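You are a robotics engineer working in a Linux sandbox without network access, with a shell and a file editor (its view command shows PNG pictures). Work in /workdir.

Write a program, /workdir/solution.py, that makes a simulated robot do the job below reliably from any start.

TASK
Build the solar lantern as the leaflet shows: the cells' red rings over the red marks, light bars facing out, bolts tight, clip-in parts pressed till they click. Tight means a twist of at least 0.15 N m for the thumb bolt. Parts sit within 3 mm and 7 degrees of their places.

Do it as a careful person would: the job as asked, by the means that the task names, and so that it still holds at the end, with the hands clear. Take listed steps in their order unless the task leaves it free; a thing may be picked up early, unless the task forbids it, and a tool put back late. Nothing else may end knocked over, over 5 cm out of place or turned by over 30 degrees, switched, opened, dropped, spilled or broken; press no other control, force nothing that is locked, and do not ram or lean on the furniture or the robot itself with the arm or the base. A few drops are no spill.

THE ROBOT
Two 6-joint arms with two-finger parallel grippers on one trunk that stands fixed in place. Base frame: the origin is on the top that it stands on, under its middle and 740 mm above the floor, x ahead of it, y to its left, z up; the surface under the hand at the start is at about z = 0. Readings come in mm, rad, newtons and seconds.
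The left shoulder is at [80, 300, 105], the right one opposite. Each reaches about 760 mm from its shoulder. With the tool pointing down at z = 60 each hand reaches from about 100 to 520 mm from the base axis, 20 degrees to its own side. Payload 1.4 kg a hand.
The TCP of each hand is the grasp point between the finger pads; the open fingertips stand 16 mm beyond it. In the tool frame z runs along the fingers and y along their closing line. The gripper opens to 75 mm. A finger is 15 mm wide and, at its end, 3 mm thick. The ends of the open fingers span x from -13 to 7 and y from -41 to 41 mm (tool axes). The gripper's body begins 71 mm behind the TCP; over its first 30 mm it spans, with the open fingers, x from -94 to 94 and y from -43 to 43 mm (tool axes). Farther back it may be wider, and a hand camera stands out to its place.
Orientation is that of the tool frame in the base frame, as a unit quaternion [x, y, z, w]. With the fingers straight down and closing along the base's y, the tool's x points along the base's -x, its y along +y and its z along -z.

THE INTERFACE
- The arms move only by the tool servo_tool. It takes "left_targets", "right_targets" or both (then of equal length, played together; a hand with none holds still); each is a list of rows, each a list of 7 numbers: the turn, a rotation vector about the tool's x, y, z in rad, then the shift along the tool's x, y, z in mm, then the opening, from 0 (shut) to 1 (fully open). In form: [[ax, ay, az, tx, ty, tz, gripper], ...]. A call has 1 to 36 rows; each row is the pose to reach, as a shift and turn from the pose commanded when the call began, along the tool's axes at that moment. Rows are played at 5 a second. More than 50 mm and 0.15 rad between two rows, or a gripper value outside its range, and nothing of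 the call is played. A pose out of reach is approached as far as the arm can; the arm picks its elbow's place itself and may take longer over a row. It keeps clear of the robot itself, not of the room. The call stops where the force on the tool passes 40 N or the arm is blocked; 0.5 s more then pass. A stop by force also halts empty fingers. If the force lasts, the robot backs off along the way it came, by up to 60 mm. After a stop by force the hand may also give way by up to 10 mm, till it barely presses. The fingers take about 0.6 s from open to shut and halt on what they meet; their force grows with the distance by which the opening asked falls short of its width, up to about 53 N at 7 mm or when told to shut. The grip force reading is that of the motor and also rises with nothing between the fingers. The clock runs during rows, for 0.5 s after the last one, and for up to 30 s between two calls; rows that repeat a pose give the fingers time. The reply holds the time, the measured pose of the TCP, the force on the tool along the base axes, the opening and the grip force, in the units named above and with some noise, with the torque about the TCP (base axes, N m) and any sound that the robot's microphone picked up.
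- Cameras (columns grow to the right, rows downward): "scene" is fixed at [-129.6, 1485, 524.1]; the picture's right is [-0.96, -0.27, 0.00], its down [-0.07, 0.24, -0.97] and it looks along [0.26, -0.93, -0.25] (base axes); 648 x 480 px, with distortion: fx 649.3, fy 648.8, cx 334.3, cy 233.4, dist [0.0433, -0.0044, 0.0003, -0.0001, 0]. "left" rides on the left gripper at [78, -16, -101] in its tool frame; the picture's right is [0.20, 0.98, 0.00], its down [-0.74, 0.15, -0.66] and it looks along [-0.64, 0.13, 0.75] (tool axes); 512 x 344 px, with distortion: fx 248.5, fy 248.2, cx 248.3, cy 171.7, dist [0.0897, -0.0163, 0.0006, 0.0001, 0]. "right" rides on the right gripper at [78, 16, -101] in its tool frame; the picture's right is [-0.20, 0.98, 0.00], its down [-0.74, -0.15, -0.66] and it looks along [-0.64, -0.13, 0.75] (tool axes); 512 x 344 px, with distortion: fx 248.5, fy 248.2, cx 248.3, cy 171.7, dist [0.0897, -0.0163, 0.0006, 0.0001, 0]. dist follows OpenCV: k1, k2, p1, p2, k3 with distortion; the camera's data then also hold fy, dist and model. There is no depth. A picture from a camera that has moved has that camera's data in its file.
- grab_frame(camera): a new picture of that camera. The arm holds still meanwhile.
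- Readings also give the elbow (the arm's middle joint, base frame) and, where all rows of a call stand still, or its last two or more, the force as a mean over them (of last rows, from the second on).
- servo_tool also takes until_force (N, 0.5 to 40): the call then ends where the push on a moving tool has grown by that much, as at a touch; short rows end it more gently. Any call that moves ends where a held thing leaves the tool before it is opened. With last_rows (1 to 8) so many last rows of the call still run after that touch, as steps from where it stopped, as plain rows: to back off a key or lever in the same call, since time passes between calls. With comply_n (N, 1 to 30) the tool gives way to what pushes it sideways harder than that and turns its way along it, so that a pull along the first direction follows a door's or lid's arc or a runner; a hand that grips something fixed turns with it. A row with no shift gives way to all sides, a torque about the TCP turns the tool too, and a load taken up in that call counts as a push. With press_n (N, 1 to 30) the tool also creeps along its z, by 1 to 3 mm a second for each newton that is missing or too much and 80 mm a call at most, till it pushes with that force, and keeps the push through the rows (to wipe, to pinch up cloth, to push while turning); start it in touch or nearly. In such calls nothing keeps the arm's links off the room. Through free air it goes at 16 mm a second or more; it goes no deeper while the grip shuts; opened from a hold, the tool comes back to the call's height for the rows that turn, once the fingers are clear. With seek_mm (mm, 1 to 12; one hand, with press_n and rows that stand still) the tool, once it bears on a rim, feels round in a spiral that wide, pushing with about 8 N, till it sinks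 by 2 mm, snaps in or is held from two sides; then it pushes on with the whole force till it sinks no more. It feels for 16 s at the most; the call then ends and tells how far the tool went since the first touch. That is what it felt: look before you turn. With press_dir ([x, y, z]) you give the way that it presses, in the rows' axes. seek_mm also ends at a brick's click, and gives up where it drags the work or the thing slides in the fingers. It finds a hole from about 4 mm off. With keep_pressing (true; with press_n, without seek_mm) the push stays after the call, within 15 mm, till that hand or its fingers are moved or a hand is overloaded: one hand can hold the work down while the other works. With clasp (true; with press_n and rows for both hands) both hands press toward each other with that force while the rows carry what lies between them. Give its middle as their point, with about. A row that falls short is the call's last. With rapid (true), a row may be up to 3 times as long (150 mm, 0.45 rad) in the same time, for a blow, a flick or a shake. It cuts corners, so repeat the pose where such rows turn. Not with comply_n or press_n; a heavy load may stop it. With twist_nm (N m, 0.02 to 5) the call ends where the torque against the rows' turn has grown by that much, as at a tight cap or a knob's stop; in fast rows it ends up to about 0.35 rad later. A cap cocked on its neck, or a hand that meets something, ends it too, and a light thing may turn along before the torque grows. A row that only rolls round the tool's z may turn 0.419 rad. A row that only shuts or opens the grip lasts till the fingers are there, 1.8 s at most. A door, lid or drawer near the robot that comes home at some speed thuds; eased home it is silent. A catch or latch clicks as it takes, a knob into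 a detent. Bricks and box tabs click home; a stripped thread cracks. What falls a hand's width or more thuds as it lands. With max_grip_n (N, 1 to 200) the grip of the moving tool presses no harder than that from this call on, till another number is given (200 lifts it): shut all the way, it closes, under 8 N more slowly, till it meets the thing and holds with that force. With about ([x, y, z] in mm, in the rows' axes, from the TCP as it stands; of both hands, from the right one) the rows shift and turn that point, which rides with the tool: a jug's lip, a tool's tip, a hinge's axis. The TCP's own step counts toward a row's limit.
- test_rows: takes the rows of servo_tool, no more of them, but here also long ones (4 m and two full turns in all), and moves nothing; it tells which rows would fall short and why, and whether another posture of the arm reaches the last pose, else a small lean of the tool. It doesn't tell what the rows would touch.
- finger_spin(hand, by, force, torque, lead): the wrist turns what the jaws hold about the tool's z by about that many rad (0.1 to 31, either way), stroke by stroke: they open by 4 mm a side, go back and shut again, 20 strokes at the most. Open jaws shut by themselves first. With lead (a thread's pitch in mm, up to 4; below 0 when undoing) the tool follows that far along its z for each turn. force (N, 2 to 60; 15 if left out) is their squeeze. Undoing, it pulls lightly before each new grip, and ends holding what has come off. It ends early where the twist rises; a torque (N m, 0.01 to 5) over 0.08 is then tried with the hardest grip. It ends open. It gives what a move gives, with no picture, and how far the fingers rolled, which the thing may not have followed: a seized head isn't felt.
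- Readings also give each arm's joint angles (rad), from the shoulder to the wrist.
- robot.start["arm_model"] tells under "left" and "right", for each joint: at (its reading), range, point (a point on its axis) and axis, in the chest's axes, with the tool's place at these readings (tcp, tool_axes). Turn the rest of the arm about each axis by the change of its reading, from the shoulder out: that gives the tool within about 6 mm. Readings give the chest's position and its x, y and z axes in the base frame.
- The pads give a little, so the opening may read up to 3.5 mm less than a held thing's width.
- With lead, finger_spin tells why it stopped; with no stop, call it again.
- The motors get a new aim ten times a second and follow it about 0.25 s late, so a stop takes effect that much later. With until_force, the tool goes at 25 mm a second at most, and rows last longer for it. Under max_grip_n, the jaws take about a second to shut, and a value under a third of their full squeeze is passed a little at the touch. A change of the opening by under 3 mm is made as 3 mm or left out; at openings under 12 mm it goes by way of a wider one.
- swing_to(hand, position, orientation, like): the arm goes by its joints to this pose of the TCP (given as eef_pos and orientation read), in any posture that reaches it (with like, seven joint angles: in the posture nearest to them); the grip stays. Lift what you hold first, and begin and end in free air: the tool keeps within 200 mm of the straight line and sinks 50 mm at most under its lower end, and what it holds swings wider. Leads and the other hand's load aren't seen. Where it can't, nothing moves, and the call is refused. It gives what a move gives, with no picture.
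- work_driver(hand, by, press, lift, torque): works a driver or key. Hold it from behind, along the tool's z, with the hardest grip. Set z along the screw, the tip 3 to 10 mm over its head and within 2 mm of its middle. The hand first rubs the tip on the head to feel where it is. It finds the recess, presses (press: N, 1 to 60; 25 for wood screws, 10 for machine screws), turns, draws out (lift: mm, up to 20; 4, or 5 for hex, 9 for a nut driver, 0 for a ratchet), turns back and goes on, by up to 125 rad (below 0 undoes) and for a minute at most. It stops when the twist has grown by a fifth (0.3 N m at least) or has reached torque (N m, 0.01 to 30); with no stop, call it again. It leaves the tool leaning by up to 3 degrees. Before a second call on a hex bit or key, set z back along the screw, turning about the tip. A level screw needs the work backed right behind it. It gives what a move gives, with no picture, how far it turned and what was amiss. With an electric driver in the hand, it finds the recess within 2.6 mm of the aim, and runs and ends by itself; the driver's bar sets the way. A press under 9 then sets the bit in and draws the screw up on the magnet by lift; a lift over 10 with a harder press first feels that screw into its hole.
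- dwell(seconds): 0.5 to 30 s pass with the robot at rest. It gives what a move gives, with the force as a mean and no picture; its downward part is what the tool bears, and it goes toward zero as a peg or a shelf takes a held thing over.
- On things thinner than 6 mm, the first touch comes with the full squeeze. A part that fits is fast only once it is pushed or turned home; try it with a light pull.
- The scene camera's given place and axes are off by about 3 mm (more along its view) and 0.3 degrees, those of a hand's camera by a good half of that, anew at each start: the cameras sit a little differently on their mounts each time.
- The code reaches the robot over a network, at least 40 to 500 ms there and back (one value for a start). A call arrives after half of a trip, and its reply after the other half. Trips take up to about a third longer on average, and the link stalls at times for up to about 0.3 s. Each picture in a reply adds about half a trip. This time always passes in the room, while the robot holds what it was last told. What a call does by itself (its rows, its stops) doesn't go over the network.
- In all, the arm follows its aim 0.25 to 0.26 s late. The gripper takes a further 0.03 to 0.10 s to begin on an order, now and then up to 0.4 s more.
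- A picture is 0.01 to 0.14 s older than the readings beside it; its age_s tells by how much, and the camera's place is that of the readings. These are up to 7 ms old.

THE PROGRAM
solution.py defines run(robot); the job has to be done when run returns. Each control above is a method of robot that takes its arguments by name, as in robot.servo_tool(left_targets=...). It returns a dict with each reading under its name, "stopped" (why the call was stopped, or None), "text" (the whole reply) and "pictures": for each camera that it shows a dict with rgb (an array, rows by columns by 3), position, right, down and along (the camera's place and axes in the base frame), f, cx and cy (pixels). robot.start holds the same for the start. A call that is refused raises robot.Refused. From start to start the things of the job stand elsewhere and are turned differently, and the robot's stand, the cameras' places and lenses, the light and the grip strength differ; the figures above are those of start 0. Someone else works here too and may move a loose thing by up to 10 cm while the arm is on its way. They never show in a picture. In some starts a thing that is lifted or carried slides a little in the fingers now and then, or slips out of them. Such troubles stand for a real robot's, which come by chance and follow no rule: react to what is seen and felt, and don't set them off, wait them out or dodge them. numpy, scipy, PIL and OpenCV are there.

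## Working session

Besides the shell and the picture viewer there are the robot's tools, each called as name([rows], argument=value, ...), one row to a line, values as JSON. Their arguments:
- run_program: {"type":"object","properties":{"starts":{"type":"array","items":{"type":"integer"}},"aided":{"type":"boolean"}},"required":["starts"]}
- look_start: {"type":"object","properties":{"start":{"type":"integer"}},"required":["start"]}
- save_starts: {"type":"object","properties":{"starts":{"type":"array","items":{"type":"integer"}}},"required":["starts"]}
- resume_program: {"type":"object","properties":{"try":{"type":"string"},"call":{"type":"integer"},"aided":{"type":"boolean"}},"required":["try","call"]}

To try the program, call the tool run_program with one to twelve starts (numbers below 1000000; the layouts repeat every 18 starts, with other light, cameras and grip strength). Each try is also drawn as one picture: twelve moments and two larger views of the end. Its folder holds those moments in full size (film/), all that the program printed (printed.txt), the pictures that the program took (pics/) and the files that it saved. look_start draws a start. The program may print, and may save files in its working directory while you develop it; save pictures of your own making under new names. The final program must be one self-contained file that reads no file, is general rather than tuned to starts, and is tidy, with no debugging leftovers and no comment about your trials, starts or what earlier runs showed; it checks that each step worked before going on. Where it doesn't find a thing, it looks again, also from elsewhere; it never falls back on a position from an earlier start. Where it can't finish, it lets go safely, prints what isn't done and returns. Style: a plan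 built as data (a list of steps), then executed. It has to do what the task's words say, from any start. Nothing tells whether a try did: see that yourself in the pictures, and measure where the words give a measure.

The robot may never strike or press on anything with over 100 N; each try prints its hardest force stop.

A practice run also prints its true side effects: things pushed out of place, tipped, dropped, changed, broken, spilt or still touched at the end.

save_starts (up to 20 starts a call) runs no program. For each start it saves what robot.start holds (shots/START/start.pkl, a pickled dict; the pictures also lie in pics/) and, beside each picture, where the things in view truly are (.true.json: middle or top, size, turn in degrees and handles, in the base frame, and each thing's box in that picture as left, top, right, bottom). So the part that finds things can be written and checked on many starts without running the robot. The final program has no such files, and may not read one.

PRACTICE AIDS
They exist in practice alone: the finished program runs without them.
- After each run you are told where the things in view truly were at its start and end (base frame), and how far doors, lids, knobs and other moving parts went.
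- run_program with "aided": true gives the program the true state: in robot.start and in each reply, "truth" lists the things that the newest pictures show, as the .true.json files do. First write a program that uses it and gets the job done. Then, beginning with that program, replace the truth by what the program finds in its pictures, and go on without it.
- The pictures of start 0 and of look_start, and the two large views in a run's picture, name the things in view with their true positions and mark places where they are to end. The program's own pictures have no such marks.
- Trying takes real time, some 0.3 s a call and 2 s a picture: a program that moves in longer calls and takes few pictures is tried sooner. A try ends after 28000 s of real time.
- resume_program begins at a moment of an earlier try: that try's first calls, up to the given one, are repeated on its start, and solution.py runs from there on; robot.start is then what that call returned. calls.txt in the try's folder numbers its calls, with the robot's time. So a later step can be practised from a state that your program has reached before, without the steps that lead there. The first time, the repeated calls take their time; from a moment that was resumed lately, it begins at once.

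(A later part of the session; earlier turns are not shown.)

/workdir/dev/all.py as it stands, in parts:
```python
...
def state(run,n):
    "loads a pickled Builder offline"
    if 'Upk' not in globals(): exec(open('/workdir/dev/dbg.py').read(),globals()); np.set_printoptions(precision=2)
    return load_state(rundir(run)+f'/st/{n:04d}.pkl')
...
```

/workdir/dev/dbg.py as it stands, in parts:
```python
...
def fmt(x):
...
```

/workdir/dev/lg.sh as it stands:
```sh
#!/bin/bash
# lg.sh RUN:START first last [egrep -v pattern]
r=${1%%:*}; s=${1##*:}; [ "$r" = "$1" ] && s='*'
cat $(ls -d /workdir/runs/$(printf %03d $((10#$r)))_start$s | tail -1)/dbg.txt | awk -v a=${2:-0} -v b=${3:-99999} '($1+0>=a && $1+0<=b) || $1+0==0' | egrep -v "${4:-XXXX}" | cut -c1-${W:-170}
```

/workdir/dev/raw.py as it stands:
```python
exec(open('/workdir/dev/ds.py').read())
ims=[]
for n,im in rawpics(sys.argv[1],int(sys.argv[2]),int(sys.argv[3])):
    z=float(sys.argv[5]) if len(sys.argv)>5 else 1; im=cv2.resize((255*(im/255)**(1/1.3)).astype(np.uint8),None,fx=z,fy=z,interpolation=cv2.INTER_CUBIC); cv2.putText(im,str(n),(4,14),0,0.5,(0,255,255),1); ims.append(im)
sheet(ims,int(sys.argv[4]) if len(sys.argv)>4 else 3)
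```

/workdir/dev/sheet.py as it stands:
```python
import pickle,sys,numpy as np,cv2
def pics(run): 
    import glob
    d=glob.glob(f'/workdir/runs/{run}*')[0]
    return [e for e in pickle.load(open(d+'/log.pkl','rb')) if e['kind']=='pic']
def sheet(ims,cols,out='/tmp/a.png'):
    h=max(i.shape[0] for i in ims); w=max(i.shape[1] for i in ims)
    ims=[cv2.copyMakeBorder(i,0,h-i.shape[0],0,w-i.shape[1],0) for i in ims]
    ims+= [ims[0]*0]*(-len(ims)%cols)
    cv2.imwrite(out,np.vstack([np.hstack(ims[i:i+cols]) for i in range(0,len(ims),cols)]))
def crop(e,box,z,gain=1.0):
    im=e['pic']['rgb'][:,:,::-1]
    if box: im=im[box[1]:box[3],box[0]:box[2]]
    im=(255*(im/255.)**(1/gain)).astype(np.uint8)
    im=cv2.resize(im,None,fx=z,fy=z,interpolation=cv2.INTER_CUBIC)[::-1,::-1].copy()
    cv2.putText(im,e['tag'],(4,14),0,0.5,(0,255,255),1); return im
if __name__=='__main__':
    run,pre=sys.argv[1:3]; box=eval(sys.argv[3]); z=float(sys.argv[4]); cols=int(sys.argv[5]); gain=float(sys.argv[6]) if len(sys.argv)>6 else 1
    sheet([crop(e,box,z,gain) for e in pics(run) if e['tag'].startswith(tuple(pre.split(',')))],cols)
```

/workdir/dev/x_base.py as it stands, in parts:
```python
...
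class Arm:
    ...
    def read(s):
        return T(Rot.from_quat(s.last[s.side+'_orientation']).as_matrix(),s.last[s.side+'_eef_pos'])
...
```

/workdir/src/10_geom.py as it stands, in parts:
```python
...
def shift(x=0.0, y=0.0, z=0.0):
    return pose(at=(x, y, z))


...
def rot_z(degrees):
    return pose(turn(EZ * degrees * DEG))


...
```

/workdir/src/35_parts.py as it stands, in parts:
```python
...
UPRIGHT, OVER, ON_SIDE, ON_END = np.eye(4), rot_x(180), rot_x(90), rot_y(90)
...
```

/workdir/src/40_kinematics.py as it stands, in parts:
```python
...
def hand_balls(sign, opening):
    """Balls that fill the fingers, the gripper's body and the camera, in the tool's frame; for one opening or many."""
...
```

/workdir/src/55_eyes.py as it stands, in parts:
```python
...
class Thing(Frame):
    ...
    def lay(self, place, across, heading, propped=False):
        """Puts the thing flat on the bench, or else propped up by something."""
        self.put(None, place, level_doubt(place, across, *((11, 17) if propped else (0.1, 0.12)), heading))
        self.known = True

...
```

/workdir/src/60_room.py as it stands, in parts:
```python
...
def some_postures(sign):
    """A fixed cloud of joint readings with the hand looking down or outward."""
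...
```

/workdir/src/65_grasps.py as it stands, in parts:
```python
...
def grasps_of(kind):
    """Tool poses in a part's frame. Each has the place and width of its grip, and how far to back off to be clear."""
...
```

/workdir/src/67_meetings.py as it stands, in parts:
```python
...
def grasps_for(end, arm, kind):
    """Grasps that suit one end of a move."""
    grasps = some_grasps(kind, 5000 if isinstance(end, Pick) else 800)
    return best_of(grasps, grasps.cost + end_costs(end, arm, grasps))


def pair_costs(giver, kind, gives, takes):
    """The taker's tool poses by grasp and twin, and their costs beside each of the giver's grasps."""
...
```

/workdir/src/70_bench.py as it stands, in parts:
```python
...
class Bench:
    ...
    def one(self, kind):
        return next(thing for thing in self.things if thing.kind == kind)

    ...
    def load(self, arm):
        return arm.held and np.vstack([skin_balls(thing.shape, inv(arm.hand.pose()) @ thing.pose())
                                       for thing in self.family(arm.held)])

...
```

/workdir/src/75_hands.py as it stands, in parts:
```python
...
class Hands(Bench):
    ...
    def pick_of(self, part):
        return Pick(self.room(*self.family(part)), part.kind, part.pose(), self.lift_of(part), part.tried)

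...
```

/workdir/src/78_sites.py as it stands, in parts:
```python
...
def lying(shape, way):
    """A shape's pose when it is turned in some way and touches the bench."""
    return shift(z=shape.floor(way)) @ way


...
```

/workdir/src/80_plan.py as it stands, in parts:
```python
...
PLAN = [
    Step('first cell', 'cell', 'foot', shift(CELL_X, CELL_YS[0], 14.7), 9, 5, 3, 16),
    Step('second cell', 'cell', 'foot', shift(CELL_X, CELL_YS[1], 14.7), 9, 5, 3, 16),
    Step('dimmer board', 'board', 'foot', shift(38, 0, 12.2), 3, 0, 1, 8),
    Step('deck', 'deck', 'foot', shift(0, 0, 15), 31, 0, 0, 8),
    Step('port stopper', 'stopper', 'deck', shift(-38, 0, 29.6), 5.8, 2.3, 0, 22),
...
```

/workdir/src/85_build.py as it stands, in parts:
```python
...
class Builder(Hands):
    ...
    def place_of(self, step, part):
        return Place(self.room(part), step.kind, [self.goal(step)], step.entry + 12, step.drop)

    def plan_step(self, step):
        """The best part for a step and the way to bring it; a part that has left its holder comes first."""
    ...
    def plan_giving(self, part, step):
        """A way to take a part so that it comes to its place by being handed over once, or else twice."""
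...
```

View /tmp/a.png

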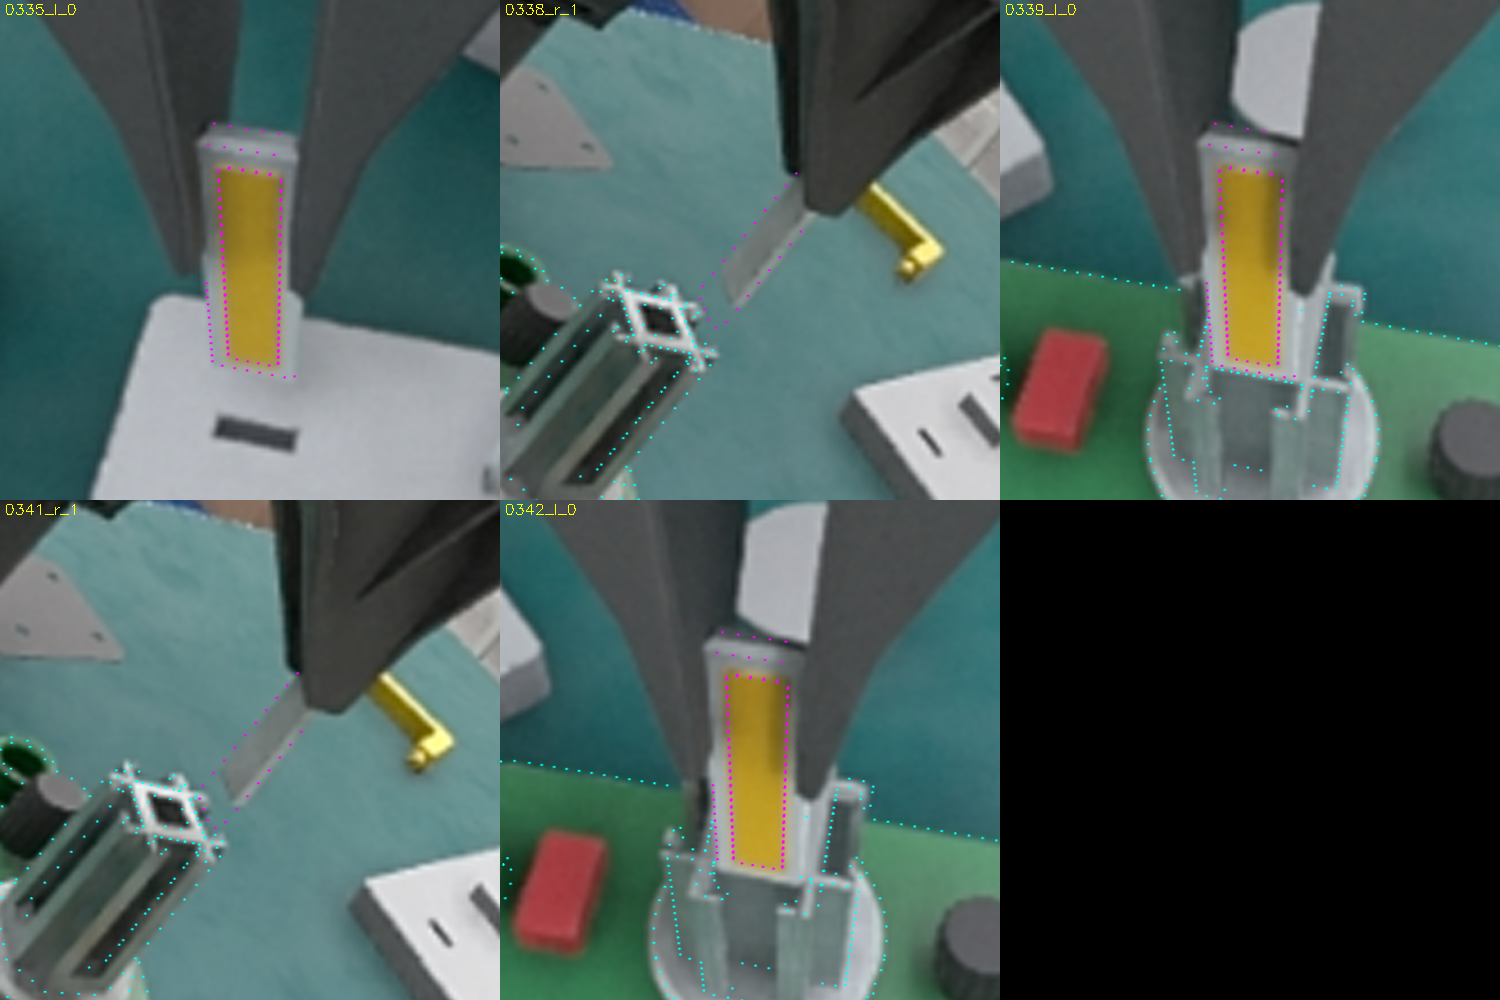

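```bash
cd /workdir; sed -n '95,286p' src/30_vision.py; python3 dev/raw.py 27:26 992 1030 4 1
```

```text
class Outline:
    """The edges of the first thing of a scene as a camera should see them, with the colours on their two sides.

    A thing that stands off the bench can have anything behind it, so those colours are taken from the picture."""

    def __init__(self, picture, camera, scene, spacing=2.5):
        shape, place = scene[0]
        self.picture, self.camera, self.scene = picture, camera, scene
        seen = inv(camera) @ place
        eye = inv(seen)[:3, 3]
        pitch = spacing * norm(eye - shape.middle) / picture.focal[0]
        marks = [piece.edge_marks(eye, pitch) for piece in shape.pieces]
        self.points = np.vstack([piece.points_at(m) for piece, m in zip(shape.pieces, marks)])
        tangents = np.vstack([m[:, 5:8] @ piece.frame[:3, :3].T for piece, m in zip(shape.pieces, marks)])
        self.edge = np.concatenate([100 * k + m[:, 8] for k, m in enumerate(marks)]).astype(int)
        ahead = apply(seen, self.points)
        self.range = norm(ahead)
        self.pixels = picture.project(ahead)
        along = picture.project(ahead + 0.1 * tangents @ seen[:3, :3].T) - self.pixels
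        self.normals = unit(along)[:, ::-1] * (1, -1)
        stretch = norm(along) * 10 * self.range / picture.focal[0]
        curve = np.concatenate([piece.radius * m[:, 7] for piece, m in zip(shape.pieces, marks)])
        self.slack = self.range / 110 + np.sqrt(0.6 * curve * self.range / picture.focal[0]) / np.maximum(stretch, 0.25)
        self.keep(picture.shows(self.pixels, 4) & (ahead[:, 2] > 20) & (stretch > 0.25))
        depth, colour, owner = self.across(np.array([-0.2, 0.2]))
        self.contrast = colour[:, 1] - colour[:, 0]
        self.outward = np.diff((owner != 0) * 1)[:, 0] * (apply(place, self.points)[:, 2] > 45)
        self.inner = np.where(self.outward[:, None] > 0, colour[:, 0], colour[:, 1])
        gap = np.where(owner == 0, np.abs(depth - self.range[:, None]), np.inf).min(1)
        telling = norm(self.contrast) > np.where(owner.max(1) > 0, 45, 14)
        telling |= (self.outward != 0) & (owner.min(1) < 0)
        self.keep((gap < self.slack) & (depth.min(1) > self.range - self.slack) & telling)

    def keep(self, rows):
        for name in ('points', 'edge', 'slack', 'range', 'pixels', 'normals', 'contrast', 'outward', 'inner', 'kernel', 'zero'):
            if hasattr(self, name):
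                setattr(self, name, getattr(self, name)[rows])

    def __len__(self):
        return len(self.points)

    def across(self, offsets):
        pixels = self.pixels[:, None] + offsets[:, None] * self.normals[:, None]
        rays = self.picture.rays(pixels) @ self.camera[:3, :3].T if len(self) else np.zeros((0, 3))
        depth, colour, owner = trace(self.scene, self.camera[:3, 3], rays)
        size = pixels.shape[:2]
        return depth.reshape(size), colour.reshape(*size, 3), owner.reshape(size)

    def agreement(self, pixels, blur):
        """How well each edge point fits the picture if it lies at pixels (trials x points x 2)."""
        slopes = self.picture.at(self.picture.slope(blur), pixels)
        normals, rows = self.normals.astype(np.float32), self.outward != 0
        slopes = slopes[..., :3] * normals[:, :1] + slopes[..., 3:] * normals[:, 1:]
        fits = np.einsum('tpk,pk->tp', slopes, unit(self.contrast).astype(np.float32))
        if rows.any():
            way = self.outward[rows, None]
            behind = self.picture.at(self.picture.soft(blur), pixels[:, rows] + (1 + 1.5 * blur) * way * normals[rows])
            fits[:, rows] = np.einsum('tpk,tpk->tp', slopes[:, rows], way * unit(behind - self.inner[rows]))
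        return fits * self.picture.shows(pixels)

    def prepare(self):
        """Draws the expected colour profile across each edge point; its slope is the filter that finds it."""
        offsets = np.arange(-4.125, 4.2, TAP / 2)
        _, colour, owner = self.across(offsets)
        behind = self.picture.at(self.picture.soft(1.0), self.pixels + 3.5 * self.outward[:, None] * self.normals)
        colour = np.where(((owner != 0) & (self.outward[:, None] * offsets > 0))[..., None], behind[:, None], colour)
        self.contrast = np.where(self.outward[:, None], self.outward[:, None] * (behind - self.inner), self.contrast)
        colour = (colour[:, ::2] + colour[:, 1::2]) / 2
        slope = gaussian_filter1d(colour, BLUR / TAP, axis=1, order=1, mode='nearest')
        self.kernel = (slope * np.exp(-0.5 * (TAPS / 1.2) ** 2)[:, None])[:, 4:-4]
        own = self.respond(slope)
        best = own[:, 1:-1].argmax(1) + 1
        self.zero = peak_at(own, best) * TAP - 2
        self.kernel = self.kernel / np.maximum(own.max(1), 1e-6)[:, None, None]
        self.keep((np.abs(self.zero) < 0.7) & (np.sqrt(np.maximum(own.max(1), 0)) > 4))
        return self

    def respond(self, slope):
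        windows = np.lib.stride_tricks.sliding_window_view(slope, self.kernel.shape[1], axis=1)
        return np.einsum('psck,pkc->ps', windows, self.kernel)

    def measure(self, pixels, reach):
        """Offset along the normal of the edge nearest to each pixel, and its strength (1: as expected)."""
        offsets = np.arange(-reach - 3, reach + 3.01, TAP)
        line = pixels[:, None] + offsets[:, None] * self.normals[:, None]
        along = (self.normals[:, ::-1] * (1, -1))[:, None]
        profile = sum(lookup(self.picture.rgb, line + k * along, cv2.INTER_CUBIC) for k in (-0.9, 0, 0.9)) / 3
        response = self.respond(np.gradient(profile, axis=1))
        places = offsets[4:-4]
        inner = response[:, 1:-1]
        crest = (inner >= response[:, :-2]) & (inner >= response[:, 2:]) & (inner > 0)
        merit = crest * np.minimum(inner, 1.0) * np.exp(-0.5 * (places[1:-1] / (0.7 * reach)) ** 2)
        best = merit.argmax(1) + 1
        strength = response[np.arange(len(best)), best] * (merit.max(1) > 0)
        return places[0] + peak_at(response, best) * TAP - self.zero, strength

    def jacobian(self, seen):
        """Pixels of the points, and their motion along the normals for a twist of the thing in its own frame."""
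        ahead = apply(seen, self.points)
        pixels = self.picture.project(ahead)
        moved = self.picture.project(ahead[:, None] + 0.01 * seen[:3, :3].T) - pixels[:, None]
        pull = np.einsum('pak,pk->pa', moved, self.normals) * 100
        return pixels, np.c_[pull, np.cross(self.points, pull)]

    def weights(self, strength):
        """Points of one edge share their bias, so a long edge counts for less than its number of points."""
        _, group, count = np.unique(self.edge, return_inverse=True, return_counts=True)
        noise = 0.12 + 9.0 / np.maximum(norm(self.contrast) * np.minimum(strength, 1.5), 1.0)
        bias = 0.015 + (0.13 * self.picture.focal[0] / self.range) ** 2
        return (strength > 0.2) / (noise ** 2 + bias * count[group])


def peak_at(curves, index):
    rows = np.arange(len(curves))
    before, at, after = (curves[rows, index + k] for k in (-1, 0, 1))
    return index + np.clip(0.5 * (before - after) / np.minimum(before - 2 * at + after, -1e-9), -1, 1)


def rough_fit(outline, seen, doubt, dice):
    """Draws poses from the doubt about a thing and narrows them down to the one whose edges agree best."""
    root = np.linalg.cholesky(doubt + 1e-10 * np.eye(6))
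    rows = np.linspace(0, len(outline) - 1, min(len(outline), 110)).astype(int)
    outline.keep(rows)

    def pixels_for(draws):
        twists = draws @ root.T
        points = outline.points @ Rotation.from_rotvec(twists[:, 3:]).as_matrix().transpose(0, 2, 1)
        return outline.picture.project(apply(seen, points + twists[:, None, :3]))

    sway = np.sqrt(((pixels_for(np.eye(6)) - outline.pixels) ** 2).sum(2).mean(1).sum())
    kept, scatter, count = np.zeros((1, 6)), 1.3, int(np.clip(12 * sway ** 2, 200, 1200))
    while True:
        blur = 4.0 if sway * scatter > 12 else 2.0 if sway * scatter > 3 else 1.0
        draws = np.vstack([kept, kept[np.arange(count) % len(kept)] + scatter * dice.normal(size=(count, 6))])
        merit = outline.agreement(pixels_for(draws), blur).mean(1) - 0.004 * (draws ** 2).sum(1)
        kept, scatter, count = draws[np.argsort(-merit)[:10]], scatter * 0.4, 250
        if sway * scatter < 0.6:
            return root @ kept[0], merit.max()


Fit = namedtuple('Fit', 'place information edges count')


def fine_fit(picture, camera, scene, start, doubt):
    """Moves the first thing of a scene until its edges lie on the picture's. The doubt is about its place there."""
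    shape, expected = scene[0]
    scene, place = list(scene), start
    prior = np.linalg.inv(doubt + 1e-10 * np.eye(6))
    for reach in (3, 2):
        scene[0] = shape, place
        outline = Outline(picture, camera, scene)
        if len(outline) < 8 or len(outline.prepare()) < 8:
            return None
        offsets, strength = outline.measure(outline.pixels, reach)
        targets = outline.pixels + offsets[:, None] * outline.normals
        for step in range(5):
            pixels, jacobian = outline.jacobian(inv(camera) @ place)
            misses = ((targets - pixels) * outline.normals).sum(1)
            weights = outline.weights(strength) / (1 + (misses / max(0.55, reach / (step + 1.5))) ** 2) ** 2
            information = (jacobian.T * weights) @ jacobian
            pull = jacobian.T @ (weights * misses) + prior @ twist_of(inv(place) @ expected)
            place = place @ step_of(np.linalg.solve(information + prior, pull))
    pixels, jacobian = outline.jacobian(inv(camera) @ place)
    misses = ((targets - pixels) * outline.normals).sum(1)
    found = (np.abs(misses) < 0.9) & (strength > 0.25)
    return Fit(place, information, found.mean(), len(outline))


def expected_colours(picture, camera, scene, pixels):
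    """The colours that a scene gives the pixels, with a camera's blur, and who owns each pixel."""
    spots = pixels[:, None] + np.array([(0, 0), (1.4, 0), (-0.7, 1.2), (-0.7, -1.2)])
    _, colours, owners = trace(scene, camera[:3, 3], picture.rays(spots) @ camera[:3, :3].T)
    return colours.reshape(-1, 4, 3).mean(1), owners[::4]


def pixels_around(picture, shape, seen, most=500):
    rows, columns = np.nonzero(picture.silhouette(shape, seen, 3))
    return np.c_[columns, rows][::max(1, len(rows) // most)]


def likeness(picture, camera, scene, shades=(1,)):
    """The share of the pixels on and round the first thing of a scene that have its colours, in the best of some shades."""
    shape, place = scene[0]
    pixels = pixels_around(picture, shape, inv(camera) @ place)
    if len(pixels) < 10:
        return 0.0
    colours, owners = expected_colours(picture, camera, scene, pixels)
    good = np.exp(-(norm(tint(np.multiply.outer(shades, colours)) - picture.at(picture.tints, pixels)) / 0.28) ** 2)
    inside, beside = (good[:, owners == owner].mean(1).max() if owner in owners else 1.0 * (owner < 0) for owner in (0, -1))
    return inside * (0.5 + 0.5 * beside) if len(shades) == 1 else inside
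```

View /tmp/a.png

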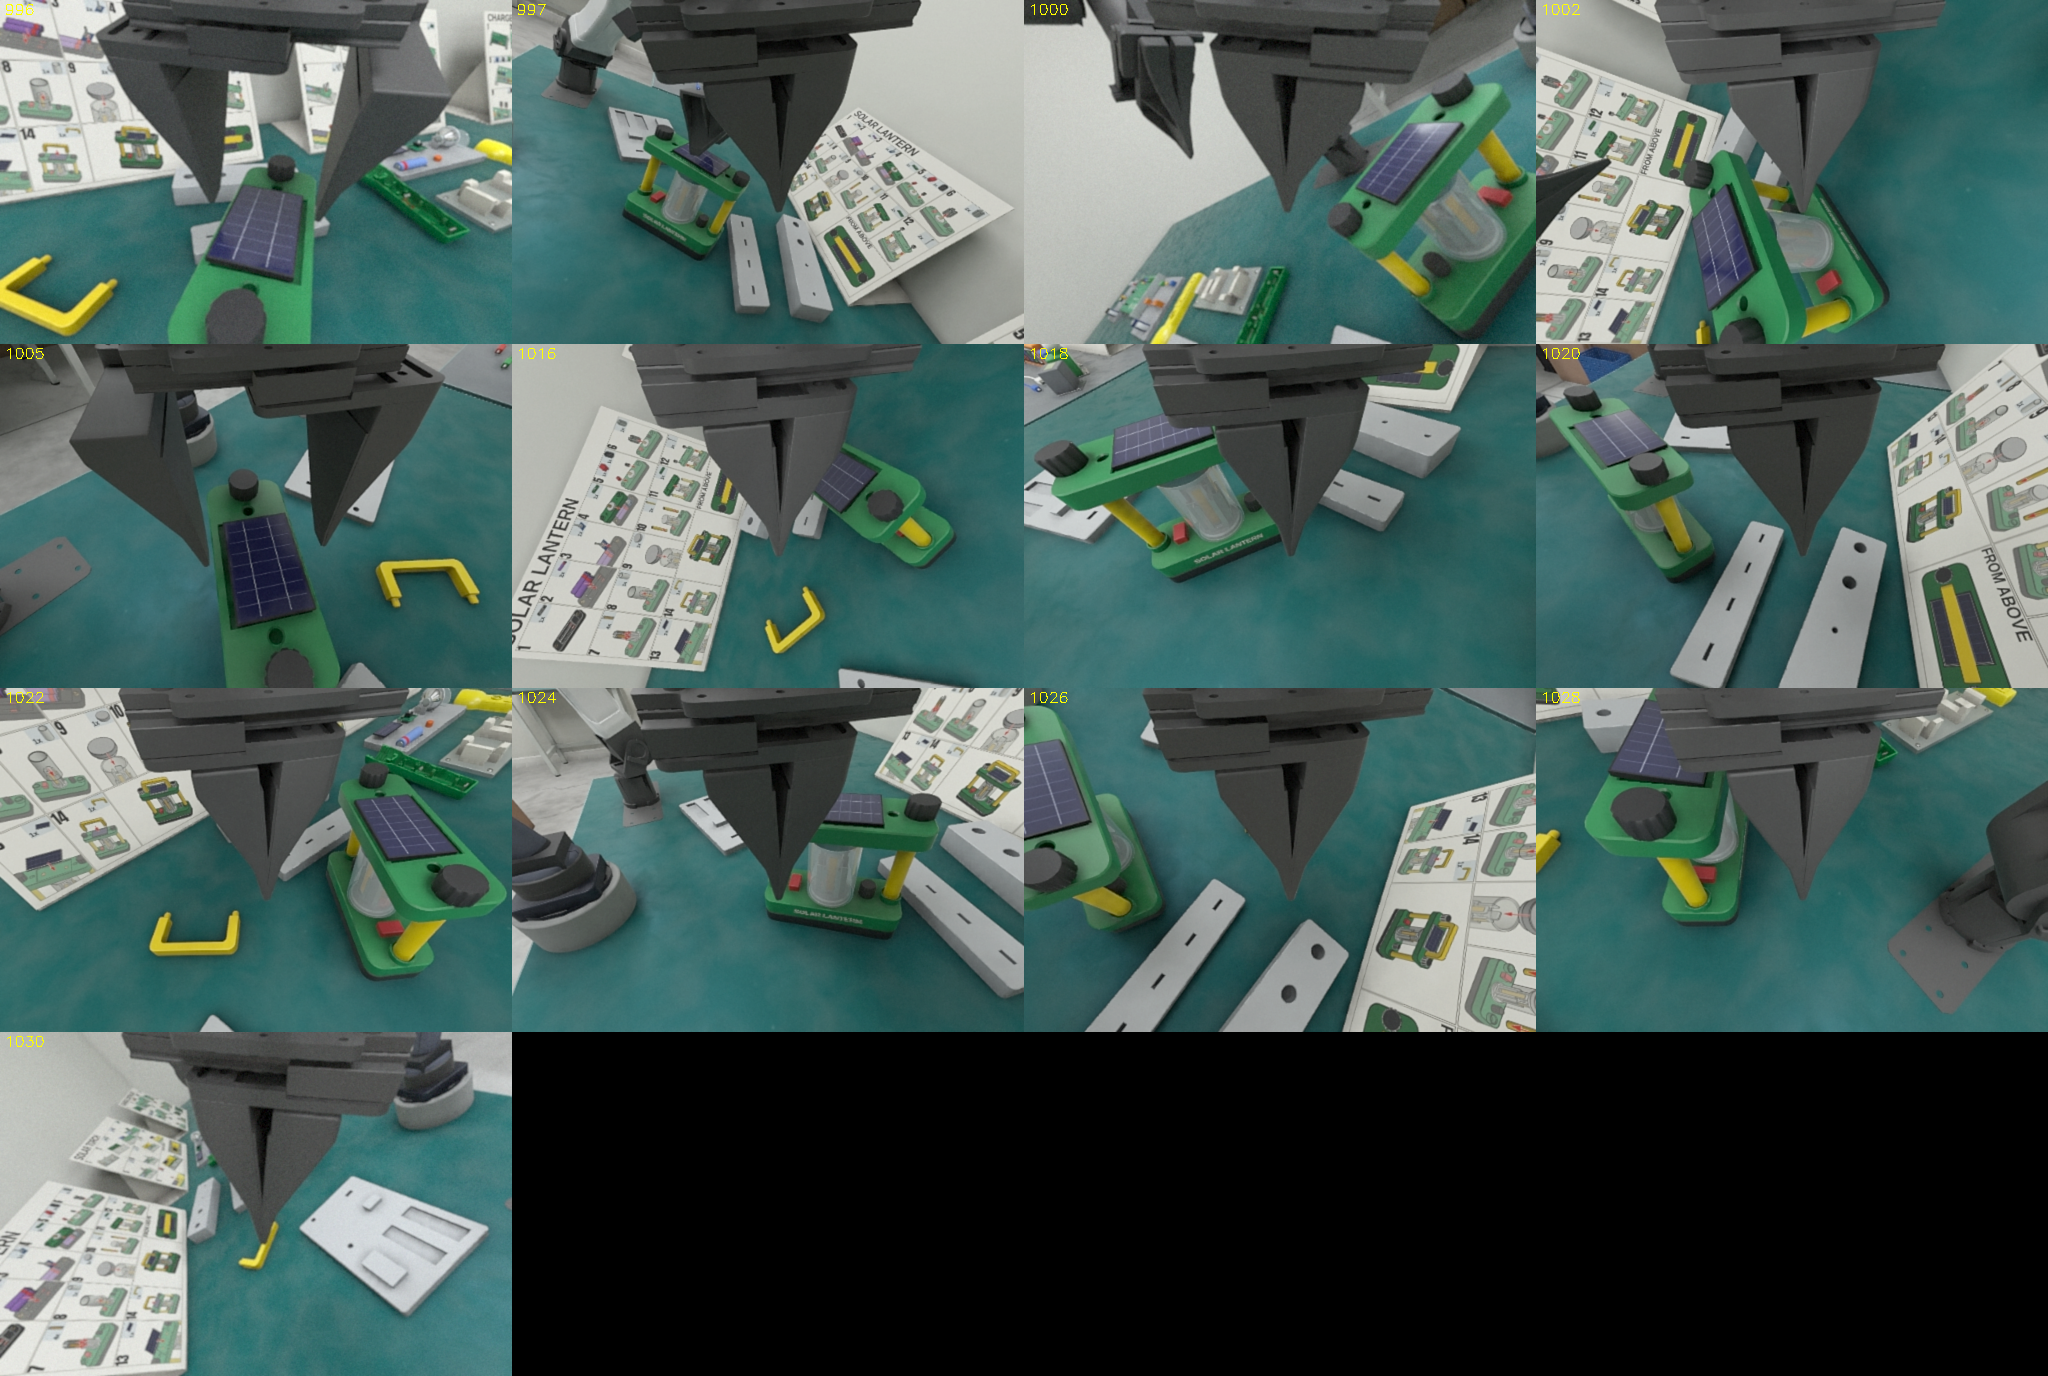

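```bash
cd /workdir; python3 - <<'P'
import pickle
L=pickle.load(open('runs/027_start26/log.pkl','rb'))
for n,name,kw,r in L:
    if 1004<=n<=1013: print(n,name,r.get('right_eef_pos'),r.get('right_gripper_width'),r.get('right_grip_force'),r.get('right_contact_force'))
P
n=$(grep "STATE before dimmer knob" runs/027_start20/dbg.txt | head -1 | cut -d' ' -f1); W=230 dev/lg.sh 27:20 $n 99999 | head -40; ls runs/027_start20 runs/027_start20/st; cat dev/all.py; grep -n "def " dev/ds.py
```

```text
1004 servo_tool [264.0, -110.0, 170.7] 62.0 0.0 [-0.7, -1.6, -1.7]
1005 grab_frame None None None None
1006 servo_tool [264.5, -109.1, 164.0] 62.0 0.1 [0.6, 0.0, 0.1]
1007 servo_tool [266.2, -109.9, 155.5] 62.0 0.1 [0.8, 1.7, 1.5]
1008 servo_tool [264.1, -110.7, 154.3] 62.0 0.0 [1.1, 2.1, 0.7]
1009 servo_tool [263.8, -111.2, 154.7] 62.0 0.1 [-0.4, -1.7, -1.7]
1010 servo_tool [265.0, -111.3, 148.8] 62.0 0.0 [-0.5, 1.9, 1.1]
1011 servo_tool [264.4, -112.2, 148.6] 55.2 57.8 [-1.3, 1.3, 3.3]
1012 servo_tool [264.5, -112.2, 147.7] 62.3 0.0 [1.1, 1.4, 1.2]
1013 servo_tool [263.2, -109.7, 170.8] 62.3 0.1 [-0.7, -2.8, -1.3]
230 clicked
230 STATE before dimmer knob t=923 cpu=161
230 take knob right c4.9 w15 | lean 6 x0 o33 c1.2 | lean 6 x0 o27 c1.0 true [504.0, 18.0, 8.0] yaw 121.0 tilt 0 (belief [444.8 16.2  7.5] 7) on foot [100.1 99.2  8. ]
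232 see r knob 0.00
232 SETBACK the knob is not where it was
232 STATE before dimmer knob t=930 cpu=164
232 LOCATE knob [444.8 16.2  7.5] true [504.0, 18.0, 8.0] yaw 121.0 tilt 0 (belief [444.8 16.2  7.5] 7) on foot [100.1 99.2  8. ]
234 find knob True true [504.0, 18.0, 8.0] yaw 121.0 tilt 0 (belief [501.1 15.7  7.7] 111) on foot [100.1 99.2  8. ] [-1. 0. 0.]
236 find knob True true [504.0, 18.0, 8.0] yaw 121.0 tilt 0 (belief [501.1 15.6  7.7] 110) on foot [100.1 99.2  8. ] [-1. -0. -0.]
236 relay knob True
236 NO RELAY
runs/027_start20:
calls.txt
dbg.txt
film
film.png
ov
pics
printed.txt
solution.py
st

runs/027_start20/st:
0034.pkl
0053.pkl
0097.pkl
0122.pkl
0149.pkl
0183.pkl
0230.pkl
0232.pkl
import os; os.environ['OMP_NUM_THREADS']=os.environ['OPENBLAS_NUM_THREADS']='1'
import glob,pickle,sys,time,json
for f in sorted(glob.glob('/workdir/src/*.py')): exec(compile(open(f).read(),f,'exec'))
cv2.setNumThreads(1)
np.set_printoptions(precision=2,suppress=True,linewidth=170)
sys.path.insert(0,'/workdir/dev')
from sheet import sheet
def getlog(pat): return pickle.load(open(sorted(glob.glob(f'/workdir/runs/{pat}/log.pkl'))[-1],'rb'))
def survey_log(s): return getlog(f'00[89]_start{s}' if s<14 else f'010_start{s}')
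def truths(log):
    T={}
    for n,k,r in log:
        for x in r.get('truth') or []: T[(x['name'],tuple(x['centre']))]=x
    return list(T.values())
def overlay(view,things,z=2,box=None,gain=1.3,tag='',only=None):
    pic=view.picture; cam=view.camera(); P=[]
    for t in things:
        if t.known and (only is None or t in only) and view.share_in_sight(t.shape,t.pose())>0:
            P.append(Outline(pic,cam,view.scene(t,things),2.0).pixels)
    P=np.vstack(P) if P else np.zeros((0,2))
    if box is None: box=(0,0,512,290) if only is None or not len(P) else np.r_[np.maximum(P.min(0)-15,0),np.minimum(P.max(0)+15,pic.size)].astype(int)
    if z>50: z=min(z/(box[2]-box[0]),0.75*z/(box[3]-box[1]))
    im=(255*(pic.rgb[box[1]:box[3],box[0]:box[2],::-1]/255)**(1/gain)).astype(np.uint8)
    im=cv2.resize(im,None,fx=z,fy=z,interpolation=cv2.INTER_CUBIC)
    for p in P:
        q=(p-box[:2]+0.5)*z-0.5
        cv2.circle(im,tuple(int(v) for v in np.rint(q*16)),9,(255,0,255),-1,cv2.LINE_AA,4)
    im=im[::-1,::-1].copy(); cv2.putText(im,tag,(4,14),0,0.5,(0,255,255),1); return im
class Stub: pass
def rundir(run):
    a,_,b=str(run).partition(':'); return sorted(glob.glob(f'/workdir/runs/{int(a):03d}_start{b or "*"}'))[-1]
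def replay_survey(s):
    log=survey_log(s); R=Stub(); R.start=log[0][2]; B=Belief(); A={k:Arm(R,B,k) for k in('left','right')}; views=[]; A['left'].other,A['right'].other=A['right'],A['left']
    for n,k,r in log[1:]:
        if n=='grab_frame': views.append(View(A[k['camera']],r['pictures'][k['camera']]))
        else: [a.take_reading(r) for a in A.values()]
    return log,B,A,views
def compare(view,things,t,size=200,tag=''):
    "real crop beside rendered crop"
    pic=view.picture; cam=view.camera(); P=pic.project(apply(inv(cam)@t.pose(),t.shape.skin)); c=(P.min(0)+P.max(0))/2; h=(P.max(0)-P.min(0)).max()/2+6
    g=np.linspace(h,-h,size); px=np.stack(np.meshgrid(g,g),-1)+c
    real=lookup(pic.rgb,px,cv2.INTER_CUBIC); col=trace(view.scene(t,things),cam[:3,3],pic.rays(px)@cam[:3,:3].T)[1].reshape(size,size,3)
    im=np.clip(np.vstack([real,col])[...,::-1],0,255).astype(np.uint8).copy(); cv2.putText(im,tag,(2,12),0,0.45,(0,255,255),1); return im
def draw_map(C,things,tag='',z=3):
    C.distance(np.zeros((1,3))); h=C.heights
    im=np.zeros(h.shape+(3,),np.uint8); im[C.bare]=(80,80,20); im[h>0]=cv2.applyColorMap(np.clip(h,0,255).astype(np.uint8),cv2.COLORMAP_AUTUMN)[h>0]; im[h>160]=(200,200,200)
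    im=cv2.resize(im,None,fx=z,fy=z,interpolation=cv2.INTER_NEAREST)
    for t in things:
        if t.known:
            for p in apply(t.pose(),t.shape.skin):
                q=((p-GRID_LOW)/CELL+0.5)*z; im[int(np.clip(q[0],0,im.shape[0]-1)),int(np.clip(q[1],0,im.shape[1]-1))]=(255,255,0) if t.kind not in('handle','core','knob','stopper','disc','globe') else (255,0,255)
    im=im[::-1,::-1].copy(); cv2.putText(im,tag,(4,14),0,0.5,(0,255,255),1); return im
def state(run,n):
    "loads a pickled Builder offline"
    if 'Upk' not in globals(): exec(open('/workdir/dev/dbg.py').read(),globals()); np.set_printoptions(precision=2)
    return load_state(rundir(run)+f'/st/{n:04d}.pkl')
def why(end,arm,G):
    t,c=end.survey(arm,G); rows=np.flatnonzero(np.isfinite(c.min((1,2))))
    o=best_options(end,arm,G,rows,t,c) if len(rows) else []
    return {int(r):x.cost for r,x in zip(rows,o) if x.cost<np.inf},len(rows)
3:def picmap(d):
7:def rawpics(run,a,b): return [(n,cv2.imread(f)[::-1,::-1].copy()) for n,f in sorted(picmap(rundir(run)).items()) if a<=n<=b]
8:def calls(run,a,b): return [c for c in pickle.load(open(rundir(run)+'/log.pkl','rb')) if a<=c[0]<=b]
10:    def __init__(s,f):
16:    def scene(s,k=None,place=None):
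19:    def side(s,size=200,k=None,place=None,tag=''):
24:def shots(run,a=0,b=9999,kinds=None,tags=None):
37:def refit(s,doubt,k=None,place=None,dice=np.random.default_rng(0)):
46:def edges(s,place=None,k=None,size=400,pad=12,box=None):
52:def views_at(run,n,a,z):
```

```bash
cd /workdir; cat > /tmp/m1.py <<'P'
exec(open('/workdir/dev/all.py').read())
import resource
def rss(): return resource.getrusage(resource.RUSAGE_SELF).ru_maxrss//1024
b=state('27:20',232); print('loaded',rss())
k=b.one('knob'); k.lay(shift(501,15.6)@rot_z(110)@lying(k.shape,ON_END),1,1)
step=PLAN[5]
t=time.time(); print(b.plan_step(step)[1],rss(),time.time()-t)
pick,place=b.pick_of(k),b.place_of(step,k)
print(len(grasps_of('knob').cost))
for end in (pick,place):
    for arm in b.arms:
        g=grasps_for(end,arm,'knob'); print(type(end).__name__,arm.side,len(g.cost),rss(),time.time()-t)
print(fmt(b.plan_giving(k,step)),rss(),time.time()-t)
P
python3 /tmp/m1.py; sed -n 1,125p src/60_room.py
```

```text
loaded 94
Move(cost=np.float64(9.70352154380233), arm=<__main__.Arm object at 0x7fee00e97cb0>, hold=array([[-0.74,  0.  , -0.67, 10.04],
       [ 0.  ,  1.  ,  0.  ,  0.  ],
       [ 0.67,  0.  , -0.74, 20.15],
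       [ 0.  ,  0.  ,  0.  ,  1.  ]]), width=np.float64(15.4), back=np.float64(25.012174513121597), pick=Option(cost=np.float64(1.6271303860980915), tool=array([[ -0.23,   0.94,   0.25, 494.11],
       [  0.63,   0.34,  -0.7 ,  34.53],
       [ -0.74,   0.  ,  -0.67,  17.74],
       [  0.  ,   0.  ,   0.  ,   1.  ]]), opening=np.float64(33.4), extra=np.int64(0)), place=Option(cost=np.float64(4.007130123544281), tool=array([[  0.67,   0.42,   0.61, 400.99],
       [  0.32,  -0.91,   0.28, -62.86],
       [  0.67,  -0.  ,  -0.74,  55.96],
       [  0.  ,   0.  ,   0.  ,   1.  ]]), opening=np.float64(18.9), extra=np.float64(0.0))) 184 1.9445405006408691
300
Pick left 7 184 2.5574185848236084
Pick right 12 184 3.3922979831695557
Place left 36 184 4.439234495162964
Place right 36 184 5.932973623275757
right c10.1 w15 | lean 19 x0 o26 c3.1 | - 1314 22.2974853515625
# ---------------------------------------------------------------- room to move

FAR = 20.0
TRUNK = np.array([(0, 0, z, 58) for z in range(0, 500, 40)], float)
COLUMN = np.array([(0, 0, z, 52) for z in range(35, 220, 35)], float)  # the part of an arm that cannot make room for the other
UPPER_BALLS = sum(link < 2 for link, *_ in LINK_BALLS)
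LINKS_APART = 38.0  # the robot keeps its links so much farther from each other than its hands


def ball_gaps(some, others):
    """The least gap between two sets of balls."""
    a, b = some[..., :3], others[..., :3]
    squares = (a ** 2).sum(-1)[..., None] + (b ** 2).sum(-1)[..., None, :] - 2 * a @ np.swapaxes(b, -1, -2)
    return (np.sqrt(np.maximum(squares, 0)) - some[..., 3:] - others[..., None, :, 3]).min((-1, -2))


def skin_balls(shape, place):
    return np.c_[apply(place, shape.skin), np.zeros(len(shape.skin))]


class Balls:
    """Some balls as an obstacle, like a shape."""

    def __init__(self, balls):
        self.balls = balls
        self.low, self.high = (balls[:, :3] - balls[:, 3:]).min(0), (balls[:, :3] + balls[:, 3:]).max(0)
        self.middle, self.reach = (self.low + self.high) / 2, norm(self.high - self.low) / 2

    def distance(self, points):
        return (cdist(points, self.balls[:, :3]) - self.balls[:, 3]).min(1)


class Room:
    """The bench, the clutter and a list of (shape, pose); it tells how far an arm is from them, up to FAR."""

    def __init__(self, clutter, scene):
        self.clutter, self.scene = clutter, scene
        self.hazards = []

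    def gaps(self, balls, floor=True):
        if not balls.size:
            return np.zeros(balls.shape[:-2])
        points, radii = balls[..., :3].reshape(-1, 3), balls[..., 3].ravel()
        gaps = np.minimum(points[:, 2] - radii if floor else FAR + 0 * radii, FAR)
        if self.clutter:
            gaps = np.minimum(gaps, self.clutter.distance(points) - radii)
        low, high = (points - radii[:, None]).min(0) - FAR, (points + radii[:, None]).max(0) + FAR
        for shape, place in self.scene + self.hazards:
            middle = apply(place, shape.middle)
            if (middle + shape.reach < low).any() or (middle - shape.reach > high).any():
                continue
            local = apply(inv(place), points)
            over = np.maximum(np.maximum(shape.low - local, local - shape.high), 0)
            rows = np.flatnonzero(np.einsum('pk,pk->p', over, over) < np.maximum(gaps + radii, 1e-3) ** 2)
            if len(rows):
                gaps[rows] = np.minimum(gaps[rows], shape.distance(local[rows]) - radii[rows])
        return gaps.reshape(balls.shape[:-1]).min(-1)

    def arm_gaps(self, arm, joints, opening, load=None):
        """For rows of joint readings; the load is a set of balls in the tool's frame."""
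        hand = hand_balls(arm.sign, opening)
        if load is not None:
            hand = np.concatenate([hand, np.broadcast_to(load, hand.shape[:-2] + load.shape)], -2)
        links, hand = arm.link_balls(joints), carried(arm.pose_at(joints), hand)
        moving = np.concatenate([links[:, UPPER_BALLS - 2:], hand], 1)
        own = np.minimum(ball_gaps(hand[:, ::-3], links[:, :UPPER_BALLS]), ball_gaps(moving[:, ::-3], TRUNK))
        column = carried(arm.other.stand.local, COLUMN)
        other = np.minimum(ball_gaps(hand[:, ::-3], column), ball_gaps(links, column) - LINKS_APART)
        return np.minimum(self.gaps(moving), np.minimum(own - 10, other - 32))


def trunk_gaps(arm, tools):
    """Roughly how far a hand and its forearm are from the trunk."""
    balls = carried(tools, [(-44, 0, -166, 42), (-70, 0, -86, 48), (84, 0, -108, 36)])
    stand = arm.base[:2, 3]
    line = balls[..., 0, :2] - stand
    nearest = stand + line * np.clip(-line @ stand / norm(line) ** 2, 0, 1)[..., None]
    return np.minimum((norm(balls[..., :2]) - balls[..., 3]).min(-1), norm(nearest) - 42) - TRUNK[0, 3] - 10


def arms_apart(arm, joints, opening, load=None):
    """How far an arm would be from the other one, as that stands now."""
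    def coarse(each, balls, extra):
        fingers = len(LINK_BALLS) + 2 * len(FINGER_BALLS)
        rows = np.r_[:len(LINK_BALLS), len(LINK_BALLS):fingers:5, fingers:balls.shape[-2]]
        return balls[..., rows, :] if extra is None else np.concatenate([balls[..., rows, :], extra], -2)

    other = arm.other
    own = coarse(arm, arm.balls(joints, opening), None if load is None else carried(arm.pose_at(joints), load[::4]))
    held = skin_balls(other.held.shape, other.held.pose())[::4] if other.held else None
    others, links = coarse(other, other.balls(other.joints, other.width), held), len(LINK_BALLS)
    return np.minimum(ball_gaps(own, others), ball_gaps(own[:, :links], others[:links]) - LINKS_APART)


SWEEP = np.array([450, 500, 380, 300, 240, 130])  # about how far the hand's parts go for a rad of each joint


def posture(arm, swivel, radius, height, lean, roll):
    return arm.joints_for(arm.base @ rot_z(swivel) @ shift(radius, 0, height) @ rot_y(-lean) @ rot_z(roll) @ DOWN)


def waypoints(arm, start, end):
    """Postures by way of which an arm may get round things: its two ends raised, and high ones between."""
    points = []
    for joints in (start, end):
        tool = arm.pose_at(joints)
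        points += [joints - (0, 0.1 * k, 0.04 * k, 0, 0, 0) for k in (1, 2, 4)]
        points += [arm.joints_for(shift(z=rise) @ tool) for rise in (30, 70)]
        points += [arm.joints_for(tool @ shift(z=-back)) for back in (30, 70)]
        for radius, height, lean in ((230, 170, 10), (260, 240, 30), (330, 320, 50)):
            high = posture(arm, arm.sign * joints[0] / DEG, radius, height, lean, 0)
            points += [np.r_[joints[0], high[1:5], other[5]] for other in (start, end)]
    points += [(start + end) / 2 - (0, 0.15 * k, 0.05 * k, 0, 0, 0) for k in (1, 2, 3)]
    return [joints for joints in points if joint_room(joints) > 0]


class Router:
    """Finds corners in joint space from where an arm is to an end, clear of all."""

    def __init__(self, room, arm, end, opening, load=None):
        self.room, self.arm, self.opening, self.load = room, arm, opening, load
        self.ends = np.array([arm.joints, end])
        self.at_ends = self.gaps(self.ends)

    def gaps(self, rows):
```

```bash
cd /workdir; cat >> /tmp/m1.py <<'P'
P
python3 - <<'P'
exec(open('/workdir/dev/all.py').read())
import resource
def rss(): return resource.getrusage(resource.RUSAGE_SELF).ru_maxrss//1024
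b=state('27:20',232)
print(hand_balls(1,20.).shape, len(some_postures(1)),rss())
k=b.one('knob'); k.lay(shift(501,15.6)@rot_z(110)@lying(k.shape,ON_END),1,1)
step=PLAN[5]
pick,place=b.pick_of(k),b.place_of(step,k)
gives=grasps_for(pick,b.arms[1],'knob'); takes=grasps_for(place,b.arms[0],'knob'); t=time.time()
pair_costs(b.arms[1],'knob',gives,takes); print(rss(),time.time()-t)
P
grep -n "def hand_balls" -A14 src/*.py; grep -n "def some_postures" -A10 src/*.py; cat dev/ed.py
```

```text
(274, 4) 43869 166
1274 7.490624189376831
src/40_kinematics.py:90:def hand_balls(sign, opening):
src/40_kinematics.py-91-    """Balls that fill the fingers, the gripper's body and the camera, in the tool's frame; for one opening or many."""
src/40_kinematics.py-92-    body = [(x, y, -86, 20) for x in (-74, -53, -31, -10) for y in (-28, 0, 28)]
src/40_kinematics.py-93-    body += [(x, y, z, 1) for x in (-94, 10) for y in (-43, 0, 43) for z in (-71, -101)]
src/40_kinematics.py-94-    body += [(-44, 0, z, 38) for z in (-115, -140, -165)]
src/40_kinematics.py-95-    body += [(x, sign * (x + 44) / 8, -116, 12) for x in (0, 18, 36, 54)] + [(84, 16 * sign, -108, 21)]
src/40_kinematics.py-96-    finger = padded(FINGER_BALLS) + np.asarray(opening)[..., None, None] * (0, 0.5, 0, 0)
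src/40_kinematics.py-97-    body = np.broadcast_to(padded(np.array(body, float)), finger.shape[:-2] + (len(body), 4))
src/40_kinematics.py-98-    return np.concatenate([finger, finger * (1, -1, 1, 1), body], -2)
src/40_kinematics.py-99-
src/40_kinematics.py-100-
src/40_kinematics.py-101-def padded(balls):
src/40_kinematics.py-102-    """The farther from the fingers' ends, the less surely the hand's place is known."""
src/40_kinematics.py-103-    return balls + np.clip(0.035 * (norm(balls[:, :3] - TIP * EZ) - 35), 0, 4)[:, None] * (0, 0, 0, 1)
src/40_kinematics.py-104-
src/60_room.py:190:def some_postures(sign):
src/60_room.py-191-    """A fixed cloud of joint readings with the hand looking down or outward."""
src/60_room.py-192-    swivel, radius, height, lean, side, roll = np.random.default_rng(0).uniform(
src/60_room.py-193-        (-110, 110, 50, -15, -35, -112), (110, 560, 400, 85, 35, 112), (90000, 6)).T
src/60_room.py-194-    tools = spin(2, swivel * DEG) @ spin(1, -lean * DEG) @ spin(0, side * DEG) @ spin(2, roll * DEG) @ DOWN
src/60_room.py-195-    tools[:, :3, 3] = np.c_[radius * np.cos(swivel * DEG), radius * np.sin(swivel * DEG), height]
src/60_room.py-196-    joints = solve_joints(sign, tools)
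src/60_room.py-197-    return joints[joint_room(joints) > 0.03]
src/60_room.py-198-
src/60_room.py-199-
src/60_room.py-200-def viewpoints(room, arm, points, span=190, pitch=40, unlike=(), facing=None):
def sub(f,a,b,c=1):
    f=f if '/' in f else __import__('glob').glob(f'/workdir/src/{f}*.py')[0]
    s=open(f).read(); assert a in s,(f,a); open(f,'w').write(s.replace(a,b) if c==0 else s.replace(a,b,c))
def between(f,a,b,new):
    "replaces from the start of a up to (not including) b; b=None: to the end"
    f=f if '/' in f else __import__('glob').glob(f'/workdir/src/{f}*.py')[0]
    s=open(f).read(); i=s.index(a); j=len(s) if b is None else s.index(b,i+1); open(f,'w').write(s[:i]+new+s[j:])
```

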